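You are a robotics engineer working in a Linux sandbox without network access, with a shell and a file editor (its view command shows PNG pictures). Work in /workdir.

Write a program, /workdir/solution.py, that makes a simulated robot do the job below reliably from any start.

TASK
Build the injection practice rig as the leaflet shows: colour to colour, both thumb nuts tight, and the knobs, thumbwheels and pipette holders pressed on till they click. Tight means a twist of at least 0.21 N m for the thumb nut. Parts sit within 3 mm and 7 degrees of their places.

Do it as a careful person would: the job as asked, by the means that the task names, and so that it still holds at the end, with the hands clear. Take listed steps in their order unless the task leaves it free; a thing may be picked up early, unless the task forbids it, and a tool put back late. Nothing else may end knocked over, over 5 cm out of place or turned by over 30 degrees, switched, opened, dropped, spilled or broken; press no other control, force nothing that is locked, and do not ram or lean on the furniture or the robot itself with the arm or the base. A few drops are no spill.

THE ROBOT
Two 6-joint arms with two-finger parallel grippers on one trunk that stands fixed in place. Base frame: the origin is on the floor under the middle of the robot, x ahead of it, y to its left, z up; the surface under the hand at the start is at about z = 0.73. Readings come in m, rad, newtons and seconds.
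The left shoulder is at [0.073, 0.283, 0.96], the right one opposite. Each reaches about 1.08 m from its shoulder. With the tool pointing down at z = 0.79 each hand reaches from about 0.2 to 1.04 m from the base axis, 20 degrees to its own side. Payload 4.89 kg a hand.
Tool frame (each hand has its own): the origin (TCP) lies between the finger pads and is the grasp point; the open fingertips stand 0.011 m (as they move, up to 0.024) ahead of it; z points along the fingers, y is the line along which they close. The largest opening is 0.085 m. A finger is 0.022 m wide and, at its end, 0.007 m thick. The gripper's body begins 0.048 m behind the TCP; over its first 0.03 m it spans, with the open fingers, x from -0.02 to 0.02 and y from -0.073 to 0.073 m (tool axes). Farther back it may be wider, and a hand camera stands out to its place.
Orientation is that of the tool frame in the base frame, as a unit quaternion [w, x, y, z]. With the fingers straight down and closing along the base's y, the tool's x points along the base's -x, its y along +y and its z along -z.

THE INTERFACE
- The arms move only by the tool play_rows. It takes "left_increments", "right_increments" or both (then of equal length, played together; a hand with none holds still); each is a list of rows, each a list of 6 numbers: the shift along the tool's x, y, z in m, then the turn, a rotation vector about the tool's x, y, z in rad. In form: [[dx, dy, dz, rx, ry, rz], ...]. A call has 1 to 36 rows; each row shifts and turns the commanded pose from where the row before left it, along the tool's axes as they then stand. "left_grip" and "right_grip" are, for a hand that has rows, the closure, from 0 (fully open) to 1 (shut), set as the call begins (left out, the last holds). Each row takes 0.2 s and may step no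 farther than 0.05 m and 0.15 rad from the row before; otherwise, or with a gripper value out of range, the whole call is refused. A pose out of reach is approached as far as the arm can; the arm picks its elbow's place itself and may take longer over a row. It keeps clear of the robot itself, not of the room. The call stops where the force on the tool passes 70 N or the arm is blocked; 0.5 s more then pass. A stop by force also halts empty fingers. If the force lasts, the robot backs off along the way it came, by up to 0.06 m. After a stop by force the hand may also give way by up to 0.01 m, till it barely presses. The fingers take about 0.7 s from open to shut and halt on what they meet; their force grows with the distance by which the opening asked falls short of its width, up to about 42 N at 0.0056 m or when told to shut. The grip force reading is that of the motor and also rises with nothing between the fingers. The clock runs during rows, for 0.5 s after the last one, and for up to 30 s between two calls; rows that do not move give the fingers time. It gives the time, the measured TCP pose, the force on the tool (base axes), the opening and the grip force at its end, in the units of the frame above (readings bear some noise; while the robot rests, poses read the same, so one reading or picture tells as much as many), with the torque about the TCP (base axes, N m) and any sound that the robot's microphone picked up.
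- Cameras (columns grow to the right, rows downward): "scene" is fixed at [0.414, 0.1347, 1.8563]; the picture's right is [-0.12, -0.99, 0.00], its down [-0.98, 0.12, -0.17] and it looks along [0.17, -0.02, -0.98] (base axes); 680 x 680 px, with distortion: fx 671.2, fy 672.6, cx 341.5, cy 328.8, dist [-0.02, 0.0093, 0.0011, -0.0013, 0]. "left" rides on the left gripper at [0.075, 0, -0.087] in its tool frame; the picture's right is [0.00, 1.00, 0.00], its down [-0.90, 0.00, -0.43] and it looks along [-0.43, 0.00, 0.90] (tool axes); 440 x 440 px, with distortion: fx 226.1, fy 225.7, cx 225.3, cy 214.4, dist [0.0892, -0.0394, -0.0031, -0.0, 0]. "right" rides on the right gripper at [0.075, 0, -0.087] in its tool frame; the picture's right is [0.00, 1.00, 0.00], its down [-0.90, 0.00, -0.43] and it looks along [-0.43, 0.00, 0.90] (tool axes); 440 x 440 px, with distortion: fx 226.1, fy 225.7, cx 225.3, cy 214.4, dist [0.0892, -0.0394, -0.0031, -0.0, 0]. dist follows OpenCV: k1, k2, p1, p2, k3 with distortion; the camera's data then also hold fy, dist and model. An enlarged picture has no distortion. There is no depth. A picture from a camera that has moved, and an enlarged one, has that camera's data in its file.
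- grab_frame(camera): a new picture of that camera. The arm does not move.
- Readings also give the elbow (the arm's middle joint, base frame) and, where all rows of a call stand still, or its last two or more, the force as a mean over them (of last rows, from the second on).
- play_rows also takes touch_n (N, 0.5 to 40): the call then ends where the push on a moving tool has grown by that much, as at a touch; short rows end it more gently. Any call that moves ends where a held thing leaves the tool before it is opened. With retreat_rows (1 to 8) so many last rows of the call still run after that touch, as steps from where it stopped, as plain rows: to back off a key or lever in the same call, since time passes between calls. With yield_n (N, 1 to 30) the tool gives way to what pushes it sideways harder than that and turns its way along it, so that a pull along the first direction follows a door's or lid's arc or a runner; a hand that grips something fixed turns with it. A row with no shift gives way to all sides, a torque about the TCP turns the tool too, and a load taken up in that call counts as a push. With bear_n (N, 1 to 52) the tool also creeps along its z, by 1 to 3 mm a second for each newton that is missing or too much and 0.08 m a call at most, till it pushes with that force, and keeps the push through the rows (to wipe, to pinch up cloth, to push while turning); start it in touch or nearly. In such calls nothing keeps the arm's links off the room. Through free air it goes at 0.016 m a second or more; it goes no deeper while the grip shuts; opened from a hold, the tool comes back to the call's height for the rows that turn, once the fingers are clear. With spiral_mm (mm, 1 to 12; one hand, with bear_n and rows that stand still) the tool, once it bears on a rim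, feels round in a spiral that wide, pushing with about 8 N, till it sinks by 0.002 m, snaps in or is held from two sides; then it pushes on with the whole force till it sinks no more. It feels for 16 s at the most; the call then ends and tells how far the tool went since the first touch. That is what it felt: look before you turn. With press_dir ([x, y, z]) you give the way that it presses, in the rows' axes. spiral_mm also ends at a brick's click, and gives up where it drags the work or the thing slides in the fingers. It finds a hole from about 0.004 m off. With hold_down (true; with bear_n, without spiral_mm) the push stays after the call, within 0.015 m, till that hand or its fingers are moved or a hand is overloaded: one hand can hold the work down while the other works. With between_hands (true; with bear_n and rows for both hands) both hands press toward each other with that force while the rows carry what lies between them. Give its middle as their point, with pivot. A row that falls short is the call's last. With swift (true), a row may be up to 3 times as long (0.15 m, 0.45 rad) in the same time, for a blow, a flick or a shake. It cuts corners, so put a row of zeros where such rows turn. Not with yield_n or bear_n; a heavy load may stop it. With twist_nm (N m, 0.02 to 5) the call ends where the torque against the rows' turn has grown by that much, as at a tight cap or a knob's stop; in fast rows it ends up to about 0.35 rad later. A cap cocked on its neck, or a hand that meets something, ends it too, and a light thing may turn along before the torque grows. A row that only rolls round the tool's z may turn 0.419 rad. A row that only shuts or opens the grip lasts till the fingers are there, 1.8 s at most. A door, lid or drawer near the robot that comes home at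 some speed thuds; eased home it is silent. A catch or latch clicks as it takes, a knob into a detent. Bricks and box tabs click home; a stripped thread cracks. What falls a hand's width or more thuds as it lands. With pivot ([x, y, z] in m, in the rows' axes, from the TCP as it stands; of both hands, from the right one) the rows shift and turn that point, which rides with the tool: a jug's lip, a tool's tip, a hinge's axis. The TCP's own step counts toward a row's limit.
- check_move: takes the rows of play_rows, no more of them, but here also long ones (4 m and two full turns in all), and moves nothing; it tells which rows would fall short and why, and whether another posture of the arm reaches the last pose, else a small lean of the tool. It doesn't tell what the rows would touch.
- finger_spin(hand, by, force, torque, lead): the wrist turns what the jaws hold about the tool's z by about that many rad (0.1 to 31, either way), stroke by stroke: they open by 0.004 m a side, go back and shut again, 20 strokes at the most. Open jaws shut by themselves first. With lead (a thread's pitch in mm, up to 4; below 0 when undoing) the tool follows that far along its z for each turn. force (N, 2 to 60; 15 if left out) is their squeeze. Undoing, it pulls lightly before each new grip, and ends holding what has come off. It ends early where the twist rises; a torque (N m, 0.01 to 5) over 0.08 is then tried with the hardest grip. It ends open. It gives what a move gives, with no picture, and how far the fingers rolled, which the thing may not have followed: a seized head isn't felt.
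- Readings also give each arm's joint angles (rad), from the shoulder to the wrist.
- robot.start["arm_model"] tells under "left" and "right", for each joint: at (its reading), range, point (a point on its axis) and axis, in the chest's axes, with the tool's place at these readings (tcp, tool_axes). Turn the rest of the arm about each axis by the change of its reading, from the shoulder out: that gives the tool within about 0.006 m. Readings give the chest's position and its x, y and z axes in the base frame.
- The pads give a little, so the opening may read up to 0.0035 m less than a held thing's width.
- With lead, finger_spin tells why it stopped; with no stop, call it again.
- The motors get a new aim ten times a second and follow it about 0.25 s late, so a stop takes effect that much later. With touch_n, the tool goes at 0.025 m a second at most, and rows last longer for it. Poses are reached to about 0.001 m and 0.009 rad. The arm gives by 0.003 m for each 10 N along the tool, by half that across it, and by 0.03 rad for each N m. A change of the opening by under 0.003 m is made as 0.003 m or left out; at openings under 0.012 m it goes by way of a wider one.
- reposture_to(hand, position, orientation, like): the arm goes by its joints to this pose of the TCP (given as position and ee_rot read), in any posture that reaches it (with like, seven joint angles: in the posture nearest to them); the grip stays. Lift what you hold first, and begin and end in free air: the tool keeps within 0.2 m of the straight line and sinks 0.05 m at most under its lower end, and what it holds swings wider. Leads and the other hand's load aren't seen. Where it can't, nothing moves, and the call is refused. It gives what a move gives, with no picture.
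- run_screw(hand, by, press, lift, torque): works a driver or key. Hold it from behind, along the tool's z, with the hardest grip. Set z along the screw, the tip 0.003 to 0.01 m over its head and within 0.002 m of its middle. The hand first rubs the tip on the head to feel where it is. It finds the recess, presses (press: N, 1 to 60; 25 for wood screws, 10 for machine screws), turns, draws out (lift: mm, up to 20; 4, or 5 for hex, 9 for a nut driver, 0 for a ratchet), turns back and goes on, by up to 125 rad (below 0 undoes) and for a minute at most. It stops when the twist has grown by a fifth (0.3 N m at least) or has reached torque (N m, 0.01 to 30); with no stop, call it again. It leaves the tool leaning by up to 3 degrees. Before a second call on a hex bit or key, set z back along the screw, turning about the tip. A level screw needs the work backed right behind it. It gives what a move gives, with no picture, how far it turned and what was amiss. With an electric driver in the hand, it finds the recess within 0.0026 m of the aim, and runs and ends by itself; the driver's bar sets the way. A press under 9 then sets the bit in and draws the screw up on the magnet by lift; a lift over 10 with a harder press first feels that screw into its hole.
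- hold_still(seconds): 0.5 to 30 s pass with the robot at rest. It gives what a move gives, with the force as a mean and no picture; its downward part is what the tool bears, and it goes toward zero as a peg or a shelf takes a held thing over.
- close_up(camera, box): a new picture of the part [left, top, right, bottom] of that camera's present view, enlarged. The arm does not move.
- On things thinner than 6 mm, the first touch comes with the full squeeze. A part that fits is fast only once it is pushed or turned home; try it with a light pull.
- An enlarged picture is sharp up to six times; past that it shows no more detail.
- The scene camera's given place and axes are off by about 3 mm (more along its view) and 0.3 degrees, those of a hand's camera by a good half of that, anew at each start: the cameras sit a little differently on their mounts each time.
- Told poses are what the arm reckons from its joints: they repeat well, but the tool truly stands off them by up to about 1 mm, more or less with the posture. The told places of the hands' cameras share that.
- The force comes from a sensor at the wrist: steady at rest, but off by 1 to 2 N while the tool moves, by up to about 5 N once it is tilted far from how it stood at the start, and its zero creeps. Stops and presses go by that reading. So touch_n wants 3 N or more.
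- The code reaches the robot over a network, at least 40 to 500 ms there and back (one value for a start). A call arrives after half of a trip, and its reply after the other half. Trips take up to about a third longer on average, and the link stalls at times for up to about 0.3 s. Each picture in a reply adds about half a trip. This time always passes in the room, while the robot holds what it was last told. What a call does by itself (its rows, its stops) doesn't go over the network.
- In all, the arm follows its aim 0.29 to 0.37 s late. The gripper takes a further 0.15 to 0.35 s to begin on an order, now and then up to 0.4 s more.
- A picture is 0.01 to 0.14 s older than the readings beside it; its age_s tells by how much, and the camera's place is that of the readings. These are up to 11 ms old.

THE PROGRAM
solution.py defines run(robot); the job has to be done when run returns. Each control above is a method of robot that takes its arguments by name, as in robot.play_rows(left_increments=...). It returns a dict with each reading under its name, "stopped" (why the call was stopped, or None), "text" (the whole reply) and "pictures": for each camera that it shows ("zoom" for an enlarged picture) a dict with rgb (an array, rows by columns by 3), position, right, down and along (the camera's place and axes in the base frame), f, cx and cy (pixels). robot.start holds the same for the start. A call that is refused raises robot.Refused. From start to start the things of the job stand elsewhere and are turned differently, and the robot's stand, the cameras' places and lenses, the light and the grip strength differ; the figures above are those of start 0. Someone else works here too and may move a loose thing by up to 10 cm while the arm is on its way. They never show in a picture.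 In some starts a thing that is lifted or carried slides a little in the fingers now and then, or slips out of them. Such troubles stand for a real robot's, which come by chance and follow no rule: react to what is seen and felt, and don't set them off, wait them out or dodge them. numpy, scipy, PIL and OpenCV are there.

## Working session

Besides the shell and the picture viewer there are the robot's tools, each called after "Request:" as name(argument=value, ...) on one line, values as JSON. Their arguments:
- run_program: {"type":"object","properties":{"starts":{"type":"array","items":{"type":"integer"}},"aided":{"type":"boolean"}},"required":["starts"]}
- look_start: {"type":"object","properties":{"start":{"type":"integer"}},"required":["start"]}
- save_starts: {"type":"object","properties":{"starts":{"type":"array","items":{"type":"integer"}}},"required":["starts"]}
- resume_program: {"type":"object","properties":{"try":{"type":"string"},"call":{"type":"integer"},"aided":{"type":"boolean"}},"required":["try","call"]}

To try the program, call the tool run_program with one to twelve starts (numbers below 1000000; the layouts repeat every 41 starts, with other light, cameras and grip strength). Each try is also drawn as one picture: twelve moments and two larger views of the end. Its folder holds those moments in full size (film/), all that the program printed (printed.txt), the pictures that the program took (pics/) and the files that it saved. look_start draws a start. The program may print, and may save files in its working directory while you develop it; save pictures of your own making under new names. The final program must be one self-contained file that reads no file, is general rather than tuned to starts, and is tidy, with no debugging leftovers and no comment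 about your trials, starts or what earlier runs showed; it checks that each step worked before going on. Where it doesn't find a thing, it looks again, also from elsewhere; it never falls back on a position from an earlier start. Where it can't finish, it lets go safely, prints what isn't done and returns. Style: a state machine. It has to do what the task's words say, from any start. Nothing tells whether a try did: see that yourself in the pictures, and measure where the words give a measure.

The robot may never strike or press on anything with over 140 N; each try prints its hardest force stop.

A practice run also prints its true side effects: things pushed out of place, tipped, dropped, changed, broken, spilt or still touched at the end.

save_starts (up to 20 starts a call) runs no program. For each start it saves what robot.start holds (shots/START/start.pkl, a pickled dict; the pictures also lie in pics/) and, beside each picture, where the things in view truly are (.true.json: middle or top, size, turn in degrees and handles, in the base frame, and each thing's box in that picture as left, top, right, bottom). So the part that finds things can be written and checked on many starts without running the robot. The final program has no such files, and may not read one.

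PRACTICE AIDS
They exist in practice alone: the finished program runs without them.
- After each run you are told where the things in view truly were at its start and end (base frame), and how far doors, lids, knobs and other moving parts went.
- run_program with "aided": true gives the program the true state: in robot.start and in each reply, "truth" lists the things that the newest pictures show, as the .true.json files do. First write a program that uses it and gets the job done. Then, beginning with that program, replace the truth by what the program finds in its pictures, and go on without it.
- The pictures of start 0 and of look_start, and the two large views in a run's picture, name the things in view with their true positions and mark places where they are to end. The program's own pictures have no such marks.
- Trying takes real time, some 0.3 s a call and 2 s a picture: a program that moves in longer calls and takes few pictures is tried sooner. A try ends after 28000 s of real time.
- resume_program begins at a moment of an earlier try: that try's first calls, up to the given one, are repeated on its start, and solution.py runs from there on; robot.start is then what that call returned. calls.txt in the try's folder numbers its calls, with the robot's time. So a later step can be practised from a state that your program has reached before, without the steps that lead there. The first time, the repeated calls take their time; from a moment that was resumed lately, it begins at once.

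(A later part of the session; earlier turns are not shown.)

```bash
cd /workdir; cat runs/011_start1/trace.txt | cut -c1-400
```

```text
    1 survey stage ins:85 dish:55 riser:88,83,80,76,60,60,51,51 teal coar:97,52 red coars:90 fine driv:91,88,85,80,49,48 gold arm:95,88,57,57,55,50 thumb nut:85,78,73,51,47,46 knob:94,86,48 teal barr:76 red barre:74 thumbwhee:86,85,58
      base 620 281 -84; rack 757 296 108; teal pipe 728 386 -72; red pipet 784 206 111; teal coar 422 485 -163; gold arm 888 618 -50; knob 801 70 0; fine driv 840 -24 -134; red coars 469 58 -71; riser 630 -12 -156; gold arm 441 -47 97; knob 593 583 0; thumbwhee 697 577 -0; thumbwhee 459 141 0; stage ins 456 604 -0; fine driv 468 222 151; thumb nut 746 505 7; riser 442 307 -29; thumb nut 687 46 -0;
      [-2.39 -1.45 0.93 -0.04 -0.03 0.04] [0.78 -0.08 1.73 0.17 -0.05 -0.08] missing=[]
== call 38 t=46 cpu=21 real=91 stage insert
    2 approach merit 0.80 0.21
    3 gripped left width 57.8 of 58 angles [-135.08 0.04] force [ 0.2 -0.7 -0.4]
    4 in hand merit 0.79 shift [0.53 0.59 -0.39 -0.14 -0.40 0.00]
    5 base merit 0.89 shift [0.12 0.58 0.60 -0.03 0.01 0.21]
    6 above shift [0.46 0.78 -0.53 0.22 -0.19 0.44]
    7 lowered shift [0.16 0.83 -0.33 0.21 -0.31 0.44] touched=True short=0.33 force=[-0.10 -0.20 0.70]
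    8 verify merit 0.85 shift [-0.46 -0.62 0.71 0.19 -0.11 0.00]
== call 53 t=89 cpu=23 real=160 dish
    9 approach merit 0.38 0.38 0.23
   10 gripped left width 38.0 of 38 angles [157.99 0.22] force [-0.5 -1.2  0.1]
   11 in hand merit 0.89 shift [-0.30 -0.12 -0.13 -0.04 0.82 0.19]
   12 base merit 0.91 shift [0.13 -0.58 0.28 -0.05 -0.03 0.01]
   13 support merit 0.80 shift [0.05 0.40 0.00 -0.07 0.03 -0.00]
   14 above shift [-0.11 -0.26 -0.09 -0.00 0.13 0.25]
   15 lowered shift [-0.41 -0.19 0.41 0.11 0.14 0.25] touched=False short=-0.41 force=[-1.00 -0.10 5.00]
   16 verify merit 0.90 shift [0.12 -0.26 0.65 -0.48 0.20 0.00]
== call 67 t=112 cpu=24 real=203 riser on the teal side
   17 approach merit 0.87 0.65 0.46
   18 gripped left width 25.8 of 26 angles [151.29 0.30] force [ 0.  -1.3 -0.1]
   19 in hand merit 0.89 shift [-0.61 0.24 0.77 -0.14 -0.25 -0.14]
   20 base merit 0.93 shift [-0.17 0.79 -0.29 0.12 -0.13 0.05]
   21 above shift [0.73 0.70 -0.15 0.02 -0.24 0.11]
   22 lowered shift [0.41 -0.42 -66.25 0.02 -0.24 0.11] touched=True short=66.25 force=[0.20 -0.70 0.20]
   23 in hand merit 0.88 shift [0.11 0.10 0.21 -0.06 -0.48 -0.03]
   24 base merit 0.93 shift [-0.00 -0.11 -0.09 0.08 -0.06 0.03]
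   25 above shift [0.38 -0.45 0.28 0.32 0.19 0.12]
   26 lowered shift [0.80 -0.42 -66.32 0.32 0.19 0.12] touched=True short=66.32 force=[-0.10 -0.70 0.80]
   27 in hand merit 0.87 shift [0.22 -0.19 -0.14 0.06 -1.40 0.02]
   28 base merit 0.95 shift [-0.05 -0.03 0.11 -0.02 -0.03 -0.04]
   29 above shift [-0.20 -0.36 -0.13 0.31 0.08 0.10]
   30 lowered shift [2.37 -0.61 -66.18 0.24 -0.00 0.09] touched=True short=66.23 force=[-0.30 0.00 0.30]
```

```bash
cd /workdir && ls && wc -l src/*.py && cat src/10_geom.py src/20_shape.py src/25_kit.py
```

```text
__pycache__
build.sh
dev
pics
runs
shots
solution.py
src
start0
tmp
   64 src/10_geom.py
  108 src/20_shape.py
  189 src/25_kit.py
  253 src/30_vision.py
  171 src/40_arm.py
  102 src/50_room.py
  439 src/60_job.py
 1326 total
import collections
import functools
import itertools

import cv2
import numpy as np
from scipy.spatial.transform import Rotation

MM = 0.001
DEG = np.pi / 180
BENCH_Z = 0.73
inv = np.linalg.inv
norm = np.linalg.norm


# ---------------------------------------------------------------- poses (4 x 4 matrices)

def pose(x=0.0, y=0.0, z=0.0, yaw=0.0):
    c, s = np.cos(yaw), np.sin(yaw)
    return np.array([[c, -s, 0, x], [s, c, 0, y], [0, 0, 1, z], [0, 0, 0, 1.0]])


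def twist(six):
    """The pose that a shift and a rotation vector stand for."""
    out = np.eye(4)
    out[:3, :3] = cv2.Rodrigues(np.array(six[3:], float))[0]
    out[:3, 3] = six[:3]
    return out


def untwist(frame):
    return np.r_[frame[:3, 3], Rotation.from_matrix(frame[:3, :3]).as_rotvec()]


def pitch(angle):
    return twist([0, 0, 0, 0, angle, 0])


def raised(frame, height):
    return pose(z=height) @ frame


def apply(frame, points):
    return np.asarray(points) @ frame[:3, :3].T + frame[:3, 3]


def yaw_of(frame):
    return np.arctan2(frame[1, 0], frame[0, 0])


def wrap(angle):
    return (angle + np.pi) % (2 * np.pi) - np.pi


def apart(a, b):
    """Level distance between two poses."""
    return norm(a[:2, 3] - b[:2, 3])


def lean_of(frame):
    return np.arccos(np.clip(frame[2, 2], -1, 1))


DOWN = np.diag([1.0, -1.0, -1.0, 1.0])


# ---------------------------------------------------------------- shapes

class Shape:
    """A rigid thing as edges, round rods, solids and coloured spots. It is built in mm, with z up from its foot."""

    def __init__(self, step=2.0):
        self.step = step
        self.points, self.tangents = np.zeros((0, 3)), np.zeros((0, 3))
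        self.marks = np.zeros(0, int)
        self.rods, self.solids, self.spots = [], [], []
        self.skin = np.zeros((0, 3))
        self.radius, self.clear = 0.0, False

    def add(self, points, tangents, mark):
        self.points = np.vstack([self.points, points * MM])
        self.tangents = np.vstack([self.tangents, tangents])
        self.marks = np.r_[self.marks, [mark] * len(points)].astype(int)

    def along(self, a, b):
        a, b = np.array(a, float), np.array(b, float)
        count = max(2, int(norm(b - a) / self.step + 0.37))
        return a + np.outer((np.arange(count) + 0.5) / count, b - a), (b - a) / norm(b - a)

    def line(self, a, b, mark=0):
        points, way = self.along(a, b)
        self.add(points, np.tile(way, (len(points), 1)), mark)

    def rectangle(self, x0, x1, y0, y1, z, mark=0):
        corners = [(x0, y0, z), (x1, y0, z), (x1, y1, z), (x0, y1, z)]
        for a, b in zip(corners, corners[1:] + corners[:1]):
            self.line(a, b, mark)

    def circle(self, x, y, z, radius, mark=0):
        count = max(20, int(2 * np.pi * radius / self.step + 0.37))
        a = np.arange(count) * 2 * np.pi / count
        self.add(np.c_[x + radius * np.cos(a), y + radius * np.sin(a), z + 0 * a],
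                 np.c_[-np.sin(a), np.cos(a), 0 * a], mark)

    def rod(self, a, b, radius):
        points, way = self.along(a, b)
        self.rods.append((points * MM, way, radius * MM))

    def solid(self, is_round, middle, half, slant, grain):
        """A box or an upright drum, slanted about its y axis, with points spread over its surface."""
        frame, half = pose(*np.multiply(middle, MM)) @ pitch(slant), np.abs(half) * MM
        grid = np.stack(np.meshgrid(*[np.linspace(-1, 1, int(2 * h / MM / grain) + 2) for h in half]), -1).reshape(-1, 3)
        grid = grid[np.abs(grid).max(1) > 0.999]
        if is_round:
            grid[:, :2] /= np.maximum(norm(grid[:, :2], axis=1, keepdims=True), 1)
        self.solids.append((is_round, inv(frame), half))
        self.skin = np.vstack([self.skin, apply(frame, grid * half)])
        self.radius = norm(self.skin[:, :2], axis=1).max()

    def box(self, x0, x1, y0, y1, z0, z1, slant=0.0):
        low, high = np.array([x0, y0, z0]), np.array([x1, y1, z1])
        self.solid(False, (low + high) / 2, (high - low) / 2, slant, 4 * self.step)

    def drum(self, x, y, radius, z0, z1, slant=0.0):
        self.solid(True, (x, y, (z0 + z1) / 2), (radius, radius, (z1 - z0) / 2), slant, 4 * self.step)

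    def spot(self, colour, points):
        self.spots.append((colour, np.array(points, float) * MM))

    def outline(self, eye):
        """Edge points, their tangents and their marks, as seen from a place in the shape's own frame."""
        points, tangents, marks = [self.points], [self.tangents], [self.marks]
        for axis, way, radius in self.rods:
            out = eye - axis[0]
            out = out - way * (out @ way)
            near = min(radius / max(norm(out), 1e-6), 1.0)
            out /= max(norm(out), 1e-6)
            for side in (1, -1):
                points.append(axis + radius * (near * out + side * np.sqrt(1 - near ** 2) * np.cross(way, out)))
                tangents.append(np.tile(way, (len(axis), 1)))
                marks.append(np.zeros(len(axis), int))
        return np.vstack(points), np.vstack(tangents), np.concatenate(marks)

    def hides(self, eye, points, grow):
        """Which of the points lie behind one of the solids, these grown by so much."""
        hidden = np.zeros(len(points), bool)
        for is_round, inward, half in () if self.clear else self.solids:
            start, ray, half = apply(inward, eye), (points - eye) @ inward[:3, :3].T + 1e-12, half + grow
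            a, b = (-half - start) / ray, (half - start) / ray
            enter, leave = np.maximum(np.minimum(a, b).max(1), 0), np.minimum(np.maximum(a, b).min(1), 1)
            if is_round:
                square = (ray[:, :2] ** 2).sum(1)
                middle = -ray[:, :2] @ start[:2] / square
                chord = np.sqrt(np.maximum(middle ** 2 - (start[:2] @ start[:2] - half[0] ** 2) / square, 0))
                enter, leave = np.maximum(enter, middle - chord), np.minimum(leave, middle + chord)
            hidden |= enter < leave
        return hidden

    def distance(self, points):
        """How far the nearest of the points is from the solids; below zero inside."""
        least = 1.0
        for is_round, inward, half in self.solids:
            local = np.abs(apply(inward, points))
            if is_round:
                local[:, 0], local[:, 1] = np.hypot(local[:, 0], local[:, 1]), 0
            out = local - half
            least = min(least, (norm(np.maximum(out, 0), axis=1) + np.minimum(out.max(1), 0)).min())
        return least


def around(radius, z, count=8, x=0.0, y=0.0):
    return [(x + radius * np.cos(a), y + radius * np.sin(a), z) for a in np.arange(count) * 2 * np.pi / count]


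# ---------------------------------------------------------------- the things of the kit and of the room, in mm

WIDE_HOLE, NARROW_HOLE = 1, 2
SIDES = {"teal": -1, "red": 1}


def block(length, width, height, colour, bevel=0.2, holes=()):
    shape = Shape()
    x, y = length / 2, width / 2
    shape.rectangle(-x + bevel, x - bevel, -y + bevel, y - bevel, height)
    shape.rectangle(-x, x, -y, y, 0)
    for corner in itertools.product((-x, x), (-y, y)):
        shape.line((*corner, 1), (*corner, height - 1))
    shape.box(-x, x, -y, y, 0, height)
    for (hole_x, hole_y, radius), mark in zip(holes, (WIDE_HOLE, NARROW_HOLE)):
        shape.circle(hole_x, hole_y, height, radius, mark)
    shape.spot(colour, list(itertools.product((4 - x, 0, x - 4), (4 - y, y - 4), [height])))
    return shape


def puck(radius, height, colour, top):
    shape = Shape()
    shape.circle(0, 0, height, top)
    shape.circle(0, 0, 0.5, radius)
    shape.rod((0, 0, 2), (0, 0, height - 2), radius)
    shape.drum(0, 0, radius, 0, height - 0.5)
    shape.spot(colour, around(radius - 4, height))
    return shape


def add_pin(shape, x, y, radius, foot, top):
    shape.circle(x, y, top, radius - 0.95)
    shape.rod((x, y, foot + 1), (x, y, top - 2), radius)
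    shape.drum(x, y, radius, foot, top - 1)


def base_shape():
    shape = Shape(4.0)
    shape.rectangle(-161.7, 161.7, -69.7, 69.7, 15.2)
    shape.box(-161.7, 161.7, -69.7, 69.7, 0, 15.2)
    shape.circle(0, 30, 23.6, 35.86)
    shape.circle(0, 30, 23.6, 29.5)
    shape.circle(0, 30, 15.2, 35.9)
    shape.drum(0, 30, 35.86, 15, 23.6)
    shape.spot("black", around(32.5, 23, 8, 0, 30))
    for colour, side in SIDES.items():
        for radius, z in ((15.4, 29.5), (11.46, 29.5), (15.4, 15.2)):
            shape.circle(70 * side, -42, z, radius)
        shape.drum(70 * side, -42, 15.4, 15, 29.5)
        shape.rectangle(103 * side, 147 * side, -62.6, -49.7, 15.6)
        shape.rectangle(100 * side, 150 * side, -46.1, -42.1, 15.6)
        add_pin(shape, 140 * side, 30, 4, 20, 93)
        add_pin(shape, 120 * side, 30, 3, 20, 79.1)
        shape.spot(colour, [(x * side, y, 15.6) for x in (106, 125, 144) for y in (-61, -44)])
    return shape


def insert_shape():
    shape = puck(29, 14, "grey", 28.8)
    shape.circle(0, 0, 14, 19.7)
    shape.circle(0, 0, 11, 14.9)
    return shape


def dish_shape():
    shape = Shape()
    shape.circle(0, 0, 12, 18.9)
    shape.circle(0, 0, 10, 18.9)
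    for x, y, z in around(9, 2.2, 6):
        shape.circle(x, y, z, 2.95)
    shape.drum(0, 0, 19, 0, 12)
    shape.clear = True
    shape.spot("pink", around(9, 3, 6))
    return shape


def coarse_shape(colour):
    side = SIDES[colour]
    shape = block(50, 70, 22, colour, holes=[(9 * side, 17, 4.7), (-11 * side, 17, 3.83)])
    add_pin(shape, 9 * side, -19, 4, 22, 31)
    return shape


def gold_shape():
    shape = block(70, 24, 12, "gold", holes=[(21, 0, 4.6), (1, 0, 3.7)])
    shape.rectangle(-26, -20, -3, 3, 18.5)
    shape.rectangle(-24.85, -21.15, -1.85, 1.85, 20)
    shape.box(-26, -20, -3, 3, 12, 18.5)
    return shape


def wheel_shape():
    shape = puck(16.8, 16, "black", 16)
    shape.circle(0, 0, 16, 8.95)
    return shape


def barrel_shape(colour):
    shape = Shape()
    for z, radius in ((0.5, 10.9), (21.6, 10.9), (40, 10.9), (46, 10.15)):
        shape.circle(0, 0, z, radius)
    shape.rod((0, 0, 2), (0, 0, 44), 10.9)
    shape.drum(0, 0, 10.9, 0, 45.3)
    add_pin(shape, 0, 0, 4, 46, 55)
    shape.spot(colour, around(11, 26, 12) + around(11, 35, 12))
    return shape


def holder_shape(colour):
    """The block with the pipette that slants down through it towards +x."""
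    shape = block(40, 18, 16, colour, bevel=0.25)
    slant = 37 * DEG
    for first, last, radius in ((-17, -4, 2), (-26, -20, 2.9), (24, 55, 2), (60, 66, 3), (68, 94, 0.8)):
        a, b = (np.array([4 + d * np.cos(slant), 0, 16 - d * np.sin(slant)]) for d in (first, last))
        if radius > 1:
            shape.rod(a, b, radius)
        shape.solid(True, (a + b) / 2, (radius, radius, (last - first) / 2), np.pi / 2 + slant, 6)
    return shape


def rack_shape():
    shape = Shape(4.0)
    shape.rectangle(-125, 125, -20, 20, 3)
    shape.box(-125, 125, -20, 20, 0, 3)
    for side in SIDES.values():
        shape.box(95 * side, 121 * side, -13, 13, 0, 58)
    return shape


def bench_shape():
    """The work place, from the yellow line's front end; x runs to the back and y to the left."""
    shape = Shape(12.0)
    shape.line((0, -200, 0), (0, 800, 0))
    shape.line((0, 800, 0), (800, 800, 0))
    for y in (-5, 5):
        shape.line((5, y, 0), (795, y, 0))
    shape.spot("gold", [(x, 0, 0) for x in range(10, 800, 20)])
    return shape


def leaflet_shape():
    """The leaflet on its stand, from the middle of its lower edge; it leans back along x."""
    shape = Shape(8.0)
    shape.line((0, -211, 2), (0, 211, 2))
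    for y in (-211, 211):
        shape.line((0, y, 2), (154, y, 259))
    shape.solid(False, (79, 0, 129), (2, 211, 151), np.arctan2(154, 259), 200)
    shape.box(0, 160, -211, 211, 0, 3)
    return shape


class Kind:
    """A sort of thing.

    face: the height at which it is sought; turn: the yaw after which it looks alike; cell: the grain of that search.
    widths: across it, by the yaw of the camera's side in its frame (a single number if it is round).
    grip: the fingertips' height over its foot; depth: how far it goes onto its place; fix: how it is made fast.
    """

    def __init__(self, name, shape, face, turn, cell=1.5, widths=None, grip=3, depth=0, fix="set"):
        self.name, self.shape, self.fix = name, shape, fix
        self.face, self.turn, self.cell = face * MM, turn * DEG, cell * MM
        self.grip, self.depth = grip * MM, depth * MM
        self.is_round = np.isscalar(widths)
        if self.is_round:
            self.widths = {yaw * DEG: widths * MM for yaw in range(0, 360, 15)}
        elif widths:
            self.widths = {(yaw + flip) * DEG: width * MM for yaw, width in widths.items() for flip in (0, 180)}


BENCH = Kind("bench", bench_shape(), 0, 360, 6)
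LEAFLET = Kind("leaflet", leaflet_shape(), 2, 360, 4)
BASE = Kind("base", base_shape(), 17, 360, 4)
RACK = Kind("rack", rack_shape(), 3, 180, 3)
INSERT = Kind("stage insert", insert_shape(), 13, 0, widths=58, grip=6, depth=4.6)
DISH = Kind("dish", dish_shape(), 13, 60, widths=38, grip=5, depth=4)
RISER = Kind("riser", block(44, 26, 14, "grey", 0.4, [(10, 0, 4.88), (-10, 0, 3.99)]), 13, 180,
             widths={0: 26, 90: 44}, grip=8, depth=78)
FINE = Kind("fine drive", block(48, 36, 18, "black", 0.2, [(10, 0, 4.96), (-10, 0, 4.03)]), 17, 180,
            widths={0: 36, 90: 48}, grip=4, depth=42)
GOLD = Kind("gold arm", gold_shape(), 13, 360, widths={0: 24, 90: 70}, depth=24)
NUT = Kind("thumb nut", puck(14.8, 16, "grey", 14), 17, 0, widths=30, depth=12, fix="screw")
KNOB = Kind("knob", puck(11.8, 18, "blue", 11.4), 17, 0, widths=24, grip=4, depth=9, fix="press")
WHEEL = Kind("thumbwheel", wheel_shape(), 17, 0, widths=34, depth=9, fix="press")
COARSE = {c: Kind(c + " coarse drive", coarse_shape(c), 22, 360, widths={0: 70, 90: 50}, grip=5, depth=64) for c in SIDES}
BARREL = {c: Kind(c + " barrel", barrel_shape(c), 46, 0, widths=22, grip=24, depth=14) for c in SIDES}
HOLDER = {c: Kind(c + " pipette holder", holder_shape(c), 16, 180, widths={0: 18}, depth=8, fix="press") for c in SIDES}
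```

```bash
cd /workdir && cat src/30_vision.py src/40_arm.py
```

```text
# ---------------------------------------------------------------- pictures

HUES = {"red": 30, "gold": 80, "teal": 200, "blue": 253, "pink": -20}


def likeness(rgb, colour):
    """How well pixels match a named colour, from 0 to 1."""
    red, green, blue = np.moveaxis(rgb, -1, 0)
    value = np.maximum(np.maximum(red, green), blue)
    a, b = (red - green) / (value + 10), ((red + green) / 2 - blue) / (value + 10)
    vivid = np.clip((np.hypot(a, b) - 0.16) / 0.12, 0, 1)
    if colour == "grey":
        return (1 - vivid) * np.clip((value - 50) / 30, 0, 1)
    if colour == "black":
        return (1 - vivid) * np.clip((140 - value) / 50, 0, 1)
    return vivid * np.clip((30 - np.abs(wrap(np.arctan2(b, a) - HUES[colour] * DEG)) / DEG) / 12, 0, 1)


def camera_pose(picture):
    frame = pose(*picture["position"])
    frame[:3, :3] = Rotation.from_matrix(np.stack([picture[k] for k in ("right", "down", "along")], 1)).as_matrix()
    return frame


def sample(image, pixels):
    pixels = pixels.astype(np.float32)
    return cv2.remap(image, pixels[..., 0], pixels[..., 1], cv2.INTER_LINEAR, borderMode=cv2.BORDER_REPLICATE)


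class View:
    """An undistorted picture, the place of its camera, and the shapes that rode in front of it."""

    def __init__(self, picture, arm=None, riders=()):
        self.told, self.arm, self.riders = camera_pose(picture), arm, list(riders)
        self.f, self.centre = picture["f"], np.array([picture["cx"], picture["cy"]])
        self.image = cv2.GaussianBlur(picture["rgb"].astype(np.float32), (0, 0), 0.7)
        self.size = len(self.image)
        self.cache = {}

    @property
    def camera(self):
        return self.told @ self.arm.correction if self.arm else self.told

    def project(self, points):
        seen = apply(inv(self.camera), points)
        depth = np.maximum(seen[:, 2], 1e-3)
        return seen[:, :2] / depth[:, None] * self.f + self.centre, depth

    def rays(self, pixels):
        return np.concatenate([(pixels - self.centre) / self.f, np.ones(pixels.shape[:-1] + (1,))], -1)

    def shows(self, points, shape, frame, blockers):
        """Which of a shape's points are in the picture and hidden by nothing."""
        eye = self.camera[:3, 3]
        world = apply(frame, points)
        pixels, depth = self.project(world)
        shown = (depth > 0.02) & (pixels > 5).all(1) & (pixels < self.size - 6).all(1)
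        screens = [(shape, frame, -0.00015)] + [(s, f, 0.0005) for s, f in [*self.riders, *blockers]]
        for screen, place, grow in screens:
            if not shown.any():
                break
            inward = inv(place)
            shown[shown] = ~screen.hides(apply(inward, eye), apply(inward, world[shown]), grow)
        return shown

    def edges(self, shape, frame, reach, blockers):
        """Seeks the picture's edge within reach of each edge point of a shape.

        Gives the points, the way in which they would move across their edges (pixels per m), the offsets
        found (pixels), the clearness of each edge (0 to 1), the points' marks and the picture's scale.
        """
        camera = self.camera
        points, tangents, marks = shape.outline(apply(inv(frame), camera[:3, 3]))
        shown = self.shows(points, shape, frame, blockers)
        if shown.sum() < 4:
            return None
        points, tangents = apply(frame, points[shown]), tangents[shown] @ frame[:3, :3].T
        pixels, depth = self.project(points)
        along = self.project(points + 1e-4 * tangents)[0] - pixels
        along /= norm(along, axis=1, keepdims=True) + 1e-12
        across = np.c_[-along[:, 1], along[:, 0]]
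        scale = self.f / np.median(depth)
        span = int(max(2, np.ceil(reach * scale)))
        steps = np.arange(-span - 2, span + 3)
        line = pixels[:, None] + steps[:, None] * across[:, None]
        profile = sum(sample(self.image, line + k * along[:, None]) for k in (-1.5, 0, 1.5)) / 3
        slope = norm(profile[:, 2:] - profile[:, :-2], axis=2) / (profile.mean((1, 2))[:, None] + 25)
        a, b, c = slope[:, :-2], slope[:, 1:-1], slope[:, 2:]
        merit = np.where((b >= a) & (b > c), b / (b + 0.15), 0) * np.exp(-(steps[2:-2] / (span + 1)) ** 2)
        best = np.arange(len(merit)), merit.argmax(1)
        a, b, c = a[best], b[best], c[best]
        offset = np.clip(steps[2:-2][best[1]] + 0.5 * (a - c) / np.minimum(a - 2 * b + c, -1e-6), -span - 1, span + 1)
        clear = np.clip((b - 0.025) / 0.07, 0, 1) * (merit[best] > 0) * (1 - (offset / (span + 1)) ** 2) ** 2
        ways = np.c_[across * self.f, -(across * (pixels - self.centre)).sum(1)] / depth[:, None] @ camera[:3, :3].T
        return points, ways, offset, clear, marks[shown], scale

    def field(self, name, cell):
        """One feature for the search, smoothed to a cell's width and halved in size."""
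        if name not in self.cache:
            self.cache[name] = self.feature(name)
        ray = self.camera[:3, :3] @ self.rays(np.full(2, self.size / 2))
        width = max(0.4 * cell * self.f * max(-ray[2], 0.3) / (self.camera[2, 3] - BENCH_Z), 0.5)
        smooth = cv2.GaussianBlur(self.cache[name], (0, 0), width)
        return smooth * (5 * width) if name == "edges" else smooth

    def feature(self, name):
        half = (self.size // 2,) * 2
        if name == "open":
            grid = np.stack(np.meshgrid(*[(np.arange(44) + 0.5) * self.size / 44] * 2), -1).reshape(-1, 2)
            far, eye = apply(self.camera, self.rays(grid)), self.camera[:3, 3]
            hidden = far[:, 2] > eye[2] - 0.3
            for shape, frame in self.riders:
                hidden |= shape.hides(apply(inv(frame), eye), apply(inv(frame), far), 0.001)
            return cv2.resize((~hidden).reshape(44, 44).astype(np.float32), half)
        if name != "edges":
            return likeness(cv2.resize(self.image, half, interpolation=cv2.INTER_AREA), name)
        smooth = cv2.GaussianBlur(self.image, (0, 0), 0.7)
        gx, gy = cv2.Sobel(smooth, -1, 1, 0, scale=0.25), cv2.Sobel(smooth, -1, 0, 1, scale=0.25)
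        xx, xy, yy = (gx * gx).sum(2), (gx * gy).sum(2), (gy * gy).sum(2)
        strength = np.sqrt(xx + yy) / (smooth.mean(2) + 25)
        angle = 0.5 * np.arctan2(2 * xy, xx - yy)
        across = np.stack([np.cos(angle), np.sin(angle)], -1)
        grid = np.stack(np.meshgrid(*[np.arange(self.size, dtype=np.float32)] * 2), -1)
        crest = (strength >= sample(strength, grid + across)) & (strength > sample(strength, grid - across))
        normal = np.dstack([across * self.f, -(across * (grid - self.centre)).sum(2)]) @ self.camera[:2, :3].T
        double = 2 * np.arctan2(normal[..., 1], normal[..., 0])
        amount = crest * np.clip((strength - 0.015) / 0.08, 0, 1)
        edges = np.dstack([amount * np.cos(double), amount * np.sin(double)]).astype(np.float32)
        return cv2.resize(edges, half, interpolation=cv2.INTER_AREA)


# ---------------------------------------------------------------- finding and measuring

class Layer:
    """Several views laid over each other on one level plane, as a square map in which shapes are sought."""

    def __init__(self, views, middle, half, cell):
        self.views, self.cell = views, cell
        self.size = 2 * int(half / cell) + 1
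        self.corner = np.array(middle) - np.array([1, 1, 0]) * (self.size // 2) * cell
        self.maps = {}

    def map(self, name):
        if name not in self.maps:
            total, weights = 0.0, 1e-3
            for view in self.views:
                inward = inv(view.camera)
                lens = np.array([[view.f, 0, view.centre[0] - 0.5], [0, view.f, view.centre[1] - 0.5], [0, 0, 2]])
                warp = lens @ np.c_[inward[:3, :2] * self.cell, apply(inward, self.corner)]
                weight, value = (cv2.warpPerspective(view.field(n, self.cell), warp, (self.size, self.size),
                                                     flags=cv2.INTER_LINEAR | cv2.WARP_INVERSE_MAP) for n in ("open", name))
                weight = weight[..., None] ** 2
                total, weights = total + weight * np.atleast_3d(value), weights + weight
            mean = total / weights
            self.maps[name] = mean / np.maximum(norm(mean, axis=2, keepdims=True), 1)
        return self.maps[name]

    def search(self, kind, count, yaws=None):
        """The likeliest poses of a kind whose face lies in this layer."""
        shape = kind.shape
        on_face = (np.abs(shape.points[:, 2] - kind.face) < 1.7 * self.cell) & (np.abs(shape.tangents[:, 2]) < 0.1)
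        keep = np.flatnonzero(on_face)[::max(1, on_face.sum() // 60)]
        points, headings = shape.points[keep], np.arctan2(shape.tangents[keep, 1], shape.tangents[keep, 0])
        spots = [(c, p) for c, group in shape.spots for p in group if abs(p[2] - kind.face) < 0.01]
        extent = norm(shape.points[:, :2], axis=1).max()
        margin = int(extent / self.cell) + 2

        def padded(image, share):
            return np.pad((image * share * 20000).astype(np.int16), margin)

        edges = self.map("edges")
        share = (0.65 if spots else 1.0) / len(points)
        bins = [padded(-edges[..., 0] * np.cos(a) - edges[..., 1] * np.sin(a), share) for a in np.arange(8) * np.pi / 4]
        colours = {c: padded(self.map(c)[..., 0], 0.35 / len(spots)) for c in {c for c, _ in spots}}
        if yaws is None:
            yaws = np.linspace(0, kind.turn, int(kind.turn * extent / (2 * self.cell)) + 1, endpoint=False)
        best, best_yaw = np.zeros((self.size, self.size), np.int16), np.zeros((self.size, self.size), np.float32)
        for yaw in yaws:
            score = np.zeros_like(best)
            images = [bins[i] for i in np.rint((headings + yaw) * 8 / np.pi).astype(int) % 8] + [colours[c] for c, _ in spots]
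            cells = np.rint(apply(pose(yaw=yaw), [*points, *(p for _, p in spots)]) / self.cell).astype(int) + margin
            for image, (x, y, _) in zip(images, cells):
                score += image[y:y + self.size, x:x + self.size]
            best_yaw[score > best] = yaw
            np.maximum(best, score, out=best)
        found = []
        for _ in range(count):
            y, x = np.unravel_index(best.argmax(), best.shape)
            if best[y, x] > 4000:
                found.append((pose(*(self.corner + (x * self.cell, y * self.cell, -kind.face)), best_yaw[y, x]), best[y, x] / 20000))
            cv2.circle(best, (int(x), int(y)), 6, 0, -1)
        return found


def fit(views, shape, frame, spread, reaches, blockers=(), axes=None):
    """Moves a shape till its edges lie on those of the views. Spread tells, in mm and degrees about the axes, how far it may be off."""
    axes = frame if axes is None else axes
    stiffness = np.diag(1 / (np.array(spread) * np.repeat([MM, DEG], 3)) ** 2)
    change, moved = np.zeros(6), frame
    for reach in reaches:
        normal, pull = stiffness.copy(), -stiffness @ change
        for view in views:
            seen = view.edges(shape, moved, reach * MM, blockers)
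            if seen:
                slopes, offset, weight = equations(seen, axes)
                normal += slopes.T @ (slopes * weight[:, None])
                pull += slopes.T @ (weight * offset)
        change = change + np.linalg.solve(normal, pull)
        moved = axes @ twist(change) @ inv(axes) @ frame
    return moved


def equations(seen, axes):
    """For edges that were seen: how they move with a shift and turn about the axes, how far they are off, and their weights."""
    points, ways, offset, clear, _, scale = seen
    ways = ways @ axes[:3, :3]
    weight = clear / (0.5 + (0.00015 * scale) ** 2) * min(1, 30 / (clear.sum() + 1))
    return np.c_[ways, np.cross(apply(inv(axes), points), ways)], offset, weight


def agreement(views, shape, frame, blockers=(), reach=0.6):
    """How well the views bear a pose out: by its edges, by its colours (both 0 to 1), and how many edge points showed."""
    clear, colours = [[]], [[]]
    for view in views:
        seen = view.edges(shape, frame, reach * MM, blockers)
        if seen:
            clear.append(seen[3])
            for colour, points in shape.spots:
                points = points[view.shows(points, shape, frame, blockers)]
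                if len(points):
                    colours.append(likeness(sample(view.image, view.project(apply(frame, points))[0][None])[0], colour))
    clear, colours = np.concatenate(clear), np.concatenate(colours)
    return clear.sum() / (len(clear) + 5), (colours.sum() + 0.05) / (len(colours) + 0.1), len(clear)


def calibrate(arm, views, shape, frame, blockers=()):
    """Finds how a hand's camera truly sits, together with the pose of a thing that it saw from several sides."""
    stiffness = 1 / (np.array([20, 20, 0.001, 0.02, 0.02, 5, 2, 2, 2, 0.25, 0.25, 0.25]) * np.repeat([MM, DEG] * 2, 3)) ** 2
    change, first = np.r_[np.zeros(6), untwist(arm.correction)], frame
    for reach in (5, 4, 3, 2, 1.5, 1, 0.7, 0.7):
        normal, pull = np.diag(stiffness), -stiffness * change
        for view in views:
            seen = view.edges(shape, frame, reach * MM, blockers)
            if seen:
                slopes, offset, weight = equations(seen, frame)
                slopes = np.c_[slopes, -equations(seen, view.camera)[0]]
                normal += slopes.T @ (slopes * weight[:, None])
                pull += slopes.T @ (weight * offset)
        change = change + np.linalg.solve(normal, pull)
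        frame, arm.correction = first @ twist(change[:6]), twist(change[6:])
    return frame


# ---------------------------------------------------------------- the arms

UPPER_ARM, FOREARM, WRIST_SIDE, WRIST_LINK, TOOL_LENGTH = 0.425, 0.392, 0.134, 0.100, 0.242
FULL_OPENING = 0.0853


def fingertip(opening):
    """How far the fingertips stand ahead of the TCP: they swing forward as they shut."""
    return np.sqrt(0.0575 ** 2 - (0.037 - (0.085 - opening) / 2) ** 2) - 0.033


@functools.lru_cache(maxsize=None)
def hand_shape(opening):
    """The gripper in the tool frame, for an opening in whole mm."""
    shape = Shape(1.6)
    tip, gap = fingertip(opening * MM) / MM, opening / 2
    for side in (1, -1):
        shape.box(-11, 11, side * gap, side * (gap + 7.5), tip - 7, tip)
        shape.box(-11, 11, side * gap, side * (gap + 13.5), tip - 38, tip - 6)
    shape.step = 3.0
    for side in (1, -1):
        shape.box(-19.5, 19.5, side * (gap - 1), side * (gap + 29), tip - 58, tip - 39)
    shape.box(-20, 20, -min(gap + 41, 72), min(gap + 41, 72), -62, -48)
    shape.box(-20, 20, -64 - gap / 5, 64 + gap / 5, -97, -62)
    shape.step = 5.0
    shape.drum(0, 0, 39, -200, -97)
    return shape


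def camera_shape():
    """The camera, its bracket and the box opposite, in the tool frame."""
    shape = Shape(3.0)
    shape.box(69, 95, -16, 16, -112, -86, -25 * DEG)
    shape.box(38, 74, -7, 7, -118, -108, -25 * DEG)
    shape.box(-51, -28, -15, 15, -119, -81)
    return shape


CAMERA = camera_shape()


def tool_pose(position, yaw, tilt=0.0):
    """A tool that points down with its camera on the side given by yaw, then tilted about its closing line."""
    return pose(*position, yaw) @ DOWN @ pitch(tilt)


def tool_angles(tool):
    yaw = np.arctan2(tool[0, 1], -tool[1, 1])
    level = pose(yaw=-yaw) @ tool
    return yaw, np.arctan2(level[0, 2], -level[2, 2])


class Arm:
    """One arm with its gripper and camera: what it can reach, where it was told to be, and what it last read."""

    def __init__(self, robot, name):
        self.robot, self.name = robot, name
        self.side = 1 if name == "left" else -1
        start = robot.start
        self.shoulder = np.array(start["chest position"]) + start["arm_model"][name]["point"][0]
        self.roll_limit = start["arm_model"][name]["range"][-1][1]
        self.read(start)
        self.lens = start["pictures"][name]
        self.mount = inv(self.tool) @ camera_pose(self.lens)
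        self.correction = np.eye(4)
        self.rest = tool_pose([0.42, 0.3 * self.side, 1.27], np.pi)
        self.load = None

    def read(self, reply):
        w, x, y, z = reply[self.name + "_ee_rot"]
        self.tool = pose(*reply[self.name + "_position"])
        self.tool[:3, :3] = Rotation.from_quat([x, y, z, w]).as_matrix()
        self.force = np.array(reply[self.name + "_wrist_force"])
        self.opening = reply[self.name + "_width"]
        self.stopped, self.text = reply["stopped"], reply["text"]

    def posture(self, tool, spare=0.008):
        """Elbow, the two wrist points and the roll of the last joint for a tool pose; None out of reach."""
        centre = tool[:3, 3] - TOOL_LENGTH * tool[:3, 2]
        out = centre - self.shoulder
        level = norm(out[:2])
        if level < 0.28:
            return None
        pan = np.arctan2(out[1], out[0]) + self.side * np.arcsin(WRIST_SIDE / level)
        ahead, across = np.array([np.cos(pan), np.sin(pan), 0]), np.array([-np.sin(pan), np.cos(pan), 0])
        link = np.cross(tool[:3, 2], across)
        link /= norm(link)
        wrist = centre - WRIST_LINK * link + self.side * WRIST_SIDE * across
        span = norm(wrist - self.shoulder)
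        if not 0.24 < span < UPPER_ARM + FOREARM - spare:
            return None
        rise = np.arcsin((wrist[2] - self.shoulder[2]) / span)
        rise += np.arccos((UPPER_ARM ** 2 + span ** 2 - FOREARM ** 2) / (2 * UPPER_ARM * span))
        elbow = self.shoulder + UPPER_ARM * (np.cos(rise) * ahead + [0, 0, np.sin(rise)])
        roll = np.arctan2(np.cross(-link, tool[:3, 0]) @ tool[:3, 2], -link @ tool[:3, 0])
        if abs(roll) > self.roll_limit - 7 * spare:
            return None
        return elbow, wrist, centre - WRIST_LINK * link, roll

    def course(self, start, goal, step=0.048, turn=0.14):
        """Tool poses on the straight way to the goal, turning the way round that the wrist allows."""
        ends = []
        for tool in (start, goal):
            yaw, tilt = tool_angles(tool)
            out = tool[:3, 3] - TOOL_LENGTH * tool[:3, 2] - self.shoulder
            pan = np.arctan2(out[1], out[0]) + self.side * np.arcsin(min(WRIST_SIDE / norm(out[:2]), 1))
            posture = self.posture(tool, spare=0)
            middle = pan + np.pi - (posture[3] if posture else 0)
            yaw = middle + wrap(yaw - middle)
            rest = untwist(inv(tool_pose(tool[:3, 3], yaw, tilt)) @ tool)
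            ends.append(np.r_[tool[:3, 3], yaw, tilt, rest])
        change = ends[1] - ends[0]
        count = int(max(norm(change[:3]) / step, (norm(change[3:5]) + norm(change[8:])) / turn)) + 1
        places = [ends[0] + change * (i + 1) / count for i in range(count)]
        return [tool_pose(p[:3], p[3], p[4]) @ twist(p[5:]) for p in places]

    def play(self, poses, opening=None, **options):
        """Goes through the poses; tells whether it got to the last one unhindered."""
        if opening is not None:
            options[self.name + "_grip"] = float(np.clip(1 - opening / FULL_OPENING, 0, 1))
        chain = [self.tool, *poses]
        rows = [untwist(inv(a) @ b).tolist() for a, b in zip(chain, chain[1:])]
        for first in range(0, len(rows), 36):
            options[self.name + "_increments"] = rows[first:first + 36]
            self.read(self.robot.play_rows(**options))
            if self.stopped:
                return False
        return True

    def move(self, *goals, step=0.048, **options):
        """Goes straight from goal to goal. The arm lands best after a last row of a few mm, so each leg ends with one."""
        poses = [self.tool]
        for goal in goals:
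            poses += self.course(poses[-1], goal, step)
            last = untwist(inv(poses[-2]) @ goal)
            share = 1 / max(norm(last[:3]) / 0.005, norm(last[3:]) / 0.04, 1e-9)
            if share < 0.6:
                poses.insert(-1, poses[-2] @ twist(last * (1 - share)))
            poses.append(goal)
        return self.play(poses[1:], **options)

    def lower(self, height, touch):
        """Goes straight down to this height of the TCP, gently at both ends; tells whether it touched something first."""
        way = self.tool[2, 3] - height
        depths = np.linspace(0, way, max(int(way / 0.0025), 1) + 1)[1:]
        depths = [d for i, d in enumerate(depths) if d < 0.009 or d > way - 0.007 or i % 4 == 0]
        return not self.play([raised(self.tool, -d) for d in depths], touch_n=touch)

    def grip(self, opening):
        self.play([self.tool], opening)

    def look(self, box=None):
        """An enlarged picture of a part of this hand's view, or of all of it."""
        box = [0, 0, *self.lens["rgb"].shape[:2]] if box is None else [int(v) for v in box]
        picture = self.robot.close_up(camera=self.name, box=box)["pictures"]["zoom"]
        return View(picture, self, [(hand_shape(round(self.opening / MM)), self.tool)])

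    def look_at(self, points):
        """An enlarged picture that just holds these points, as far as the camera sees them."""
        lens, size = self.lens, len(self.lens["rgb"])
        seen = apply(inv(self.tool @ self.mount @ self.correction), points)
        flat = np.clip(seen[:, :2] / np.maximum(seen[:, 2:], 0.01), -1.1, 1.1)
        square = (flat ** 2).sum(1, keepdims=True)
        pixels = flat * (1 + lens["dist"][0] * square + lens["dist"][1] * square ** 2) * lens["f"]
        pixels = np.clip(pixels + (lens["cx"], lens["cy"]), 0, size)
        low, high = pixels.min(0), pixels.max(0)
        side = int(np.clip((high - low).max(), size / 6 + 1, size))
        corner = np.clip((low + high - side) / 2, 0, size - side).astype(int)
        return self.look([*corner, *(corner + side)])
```

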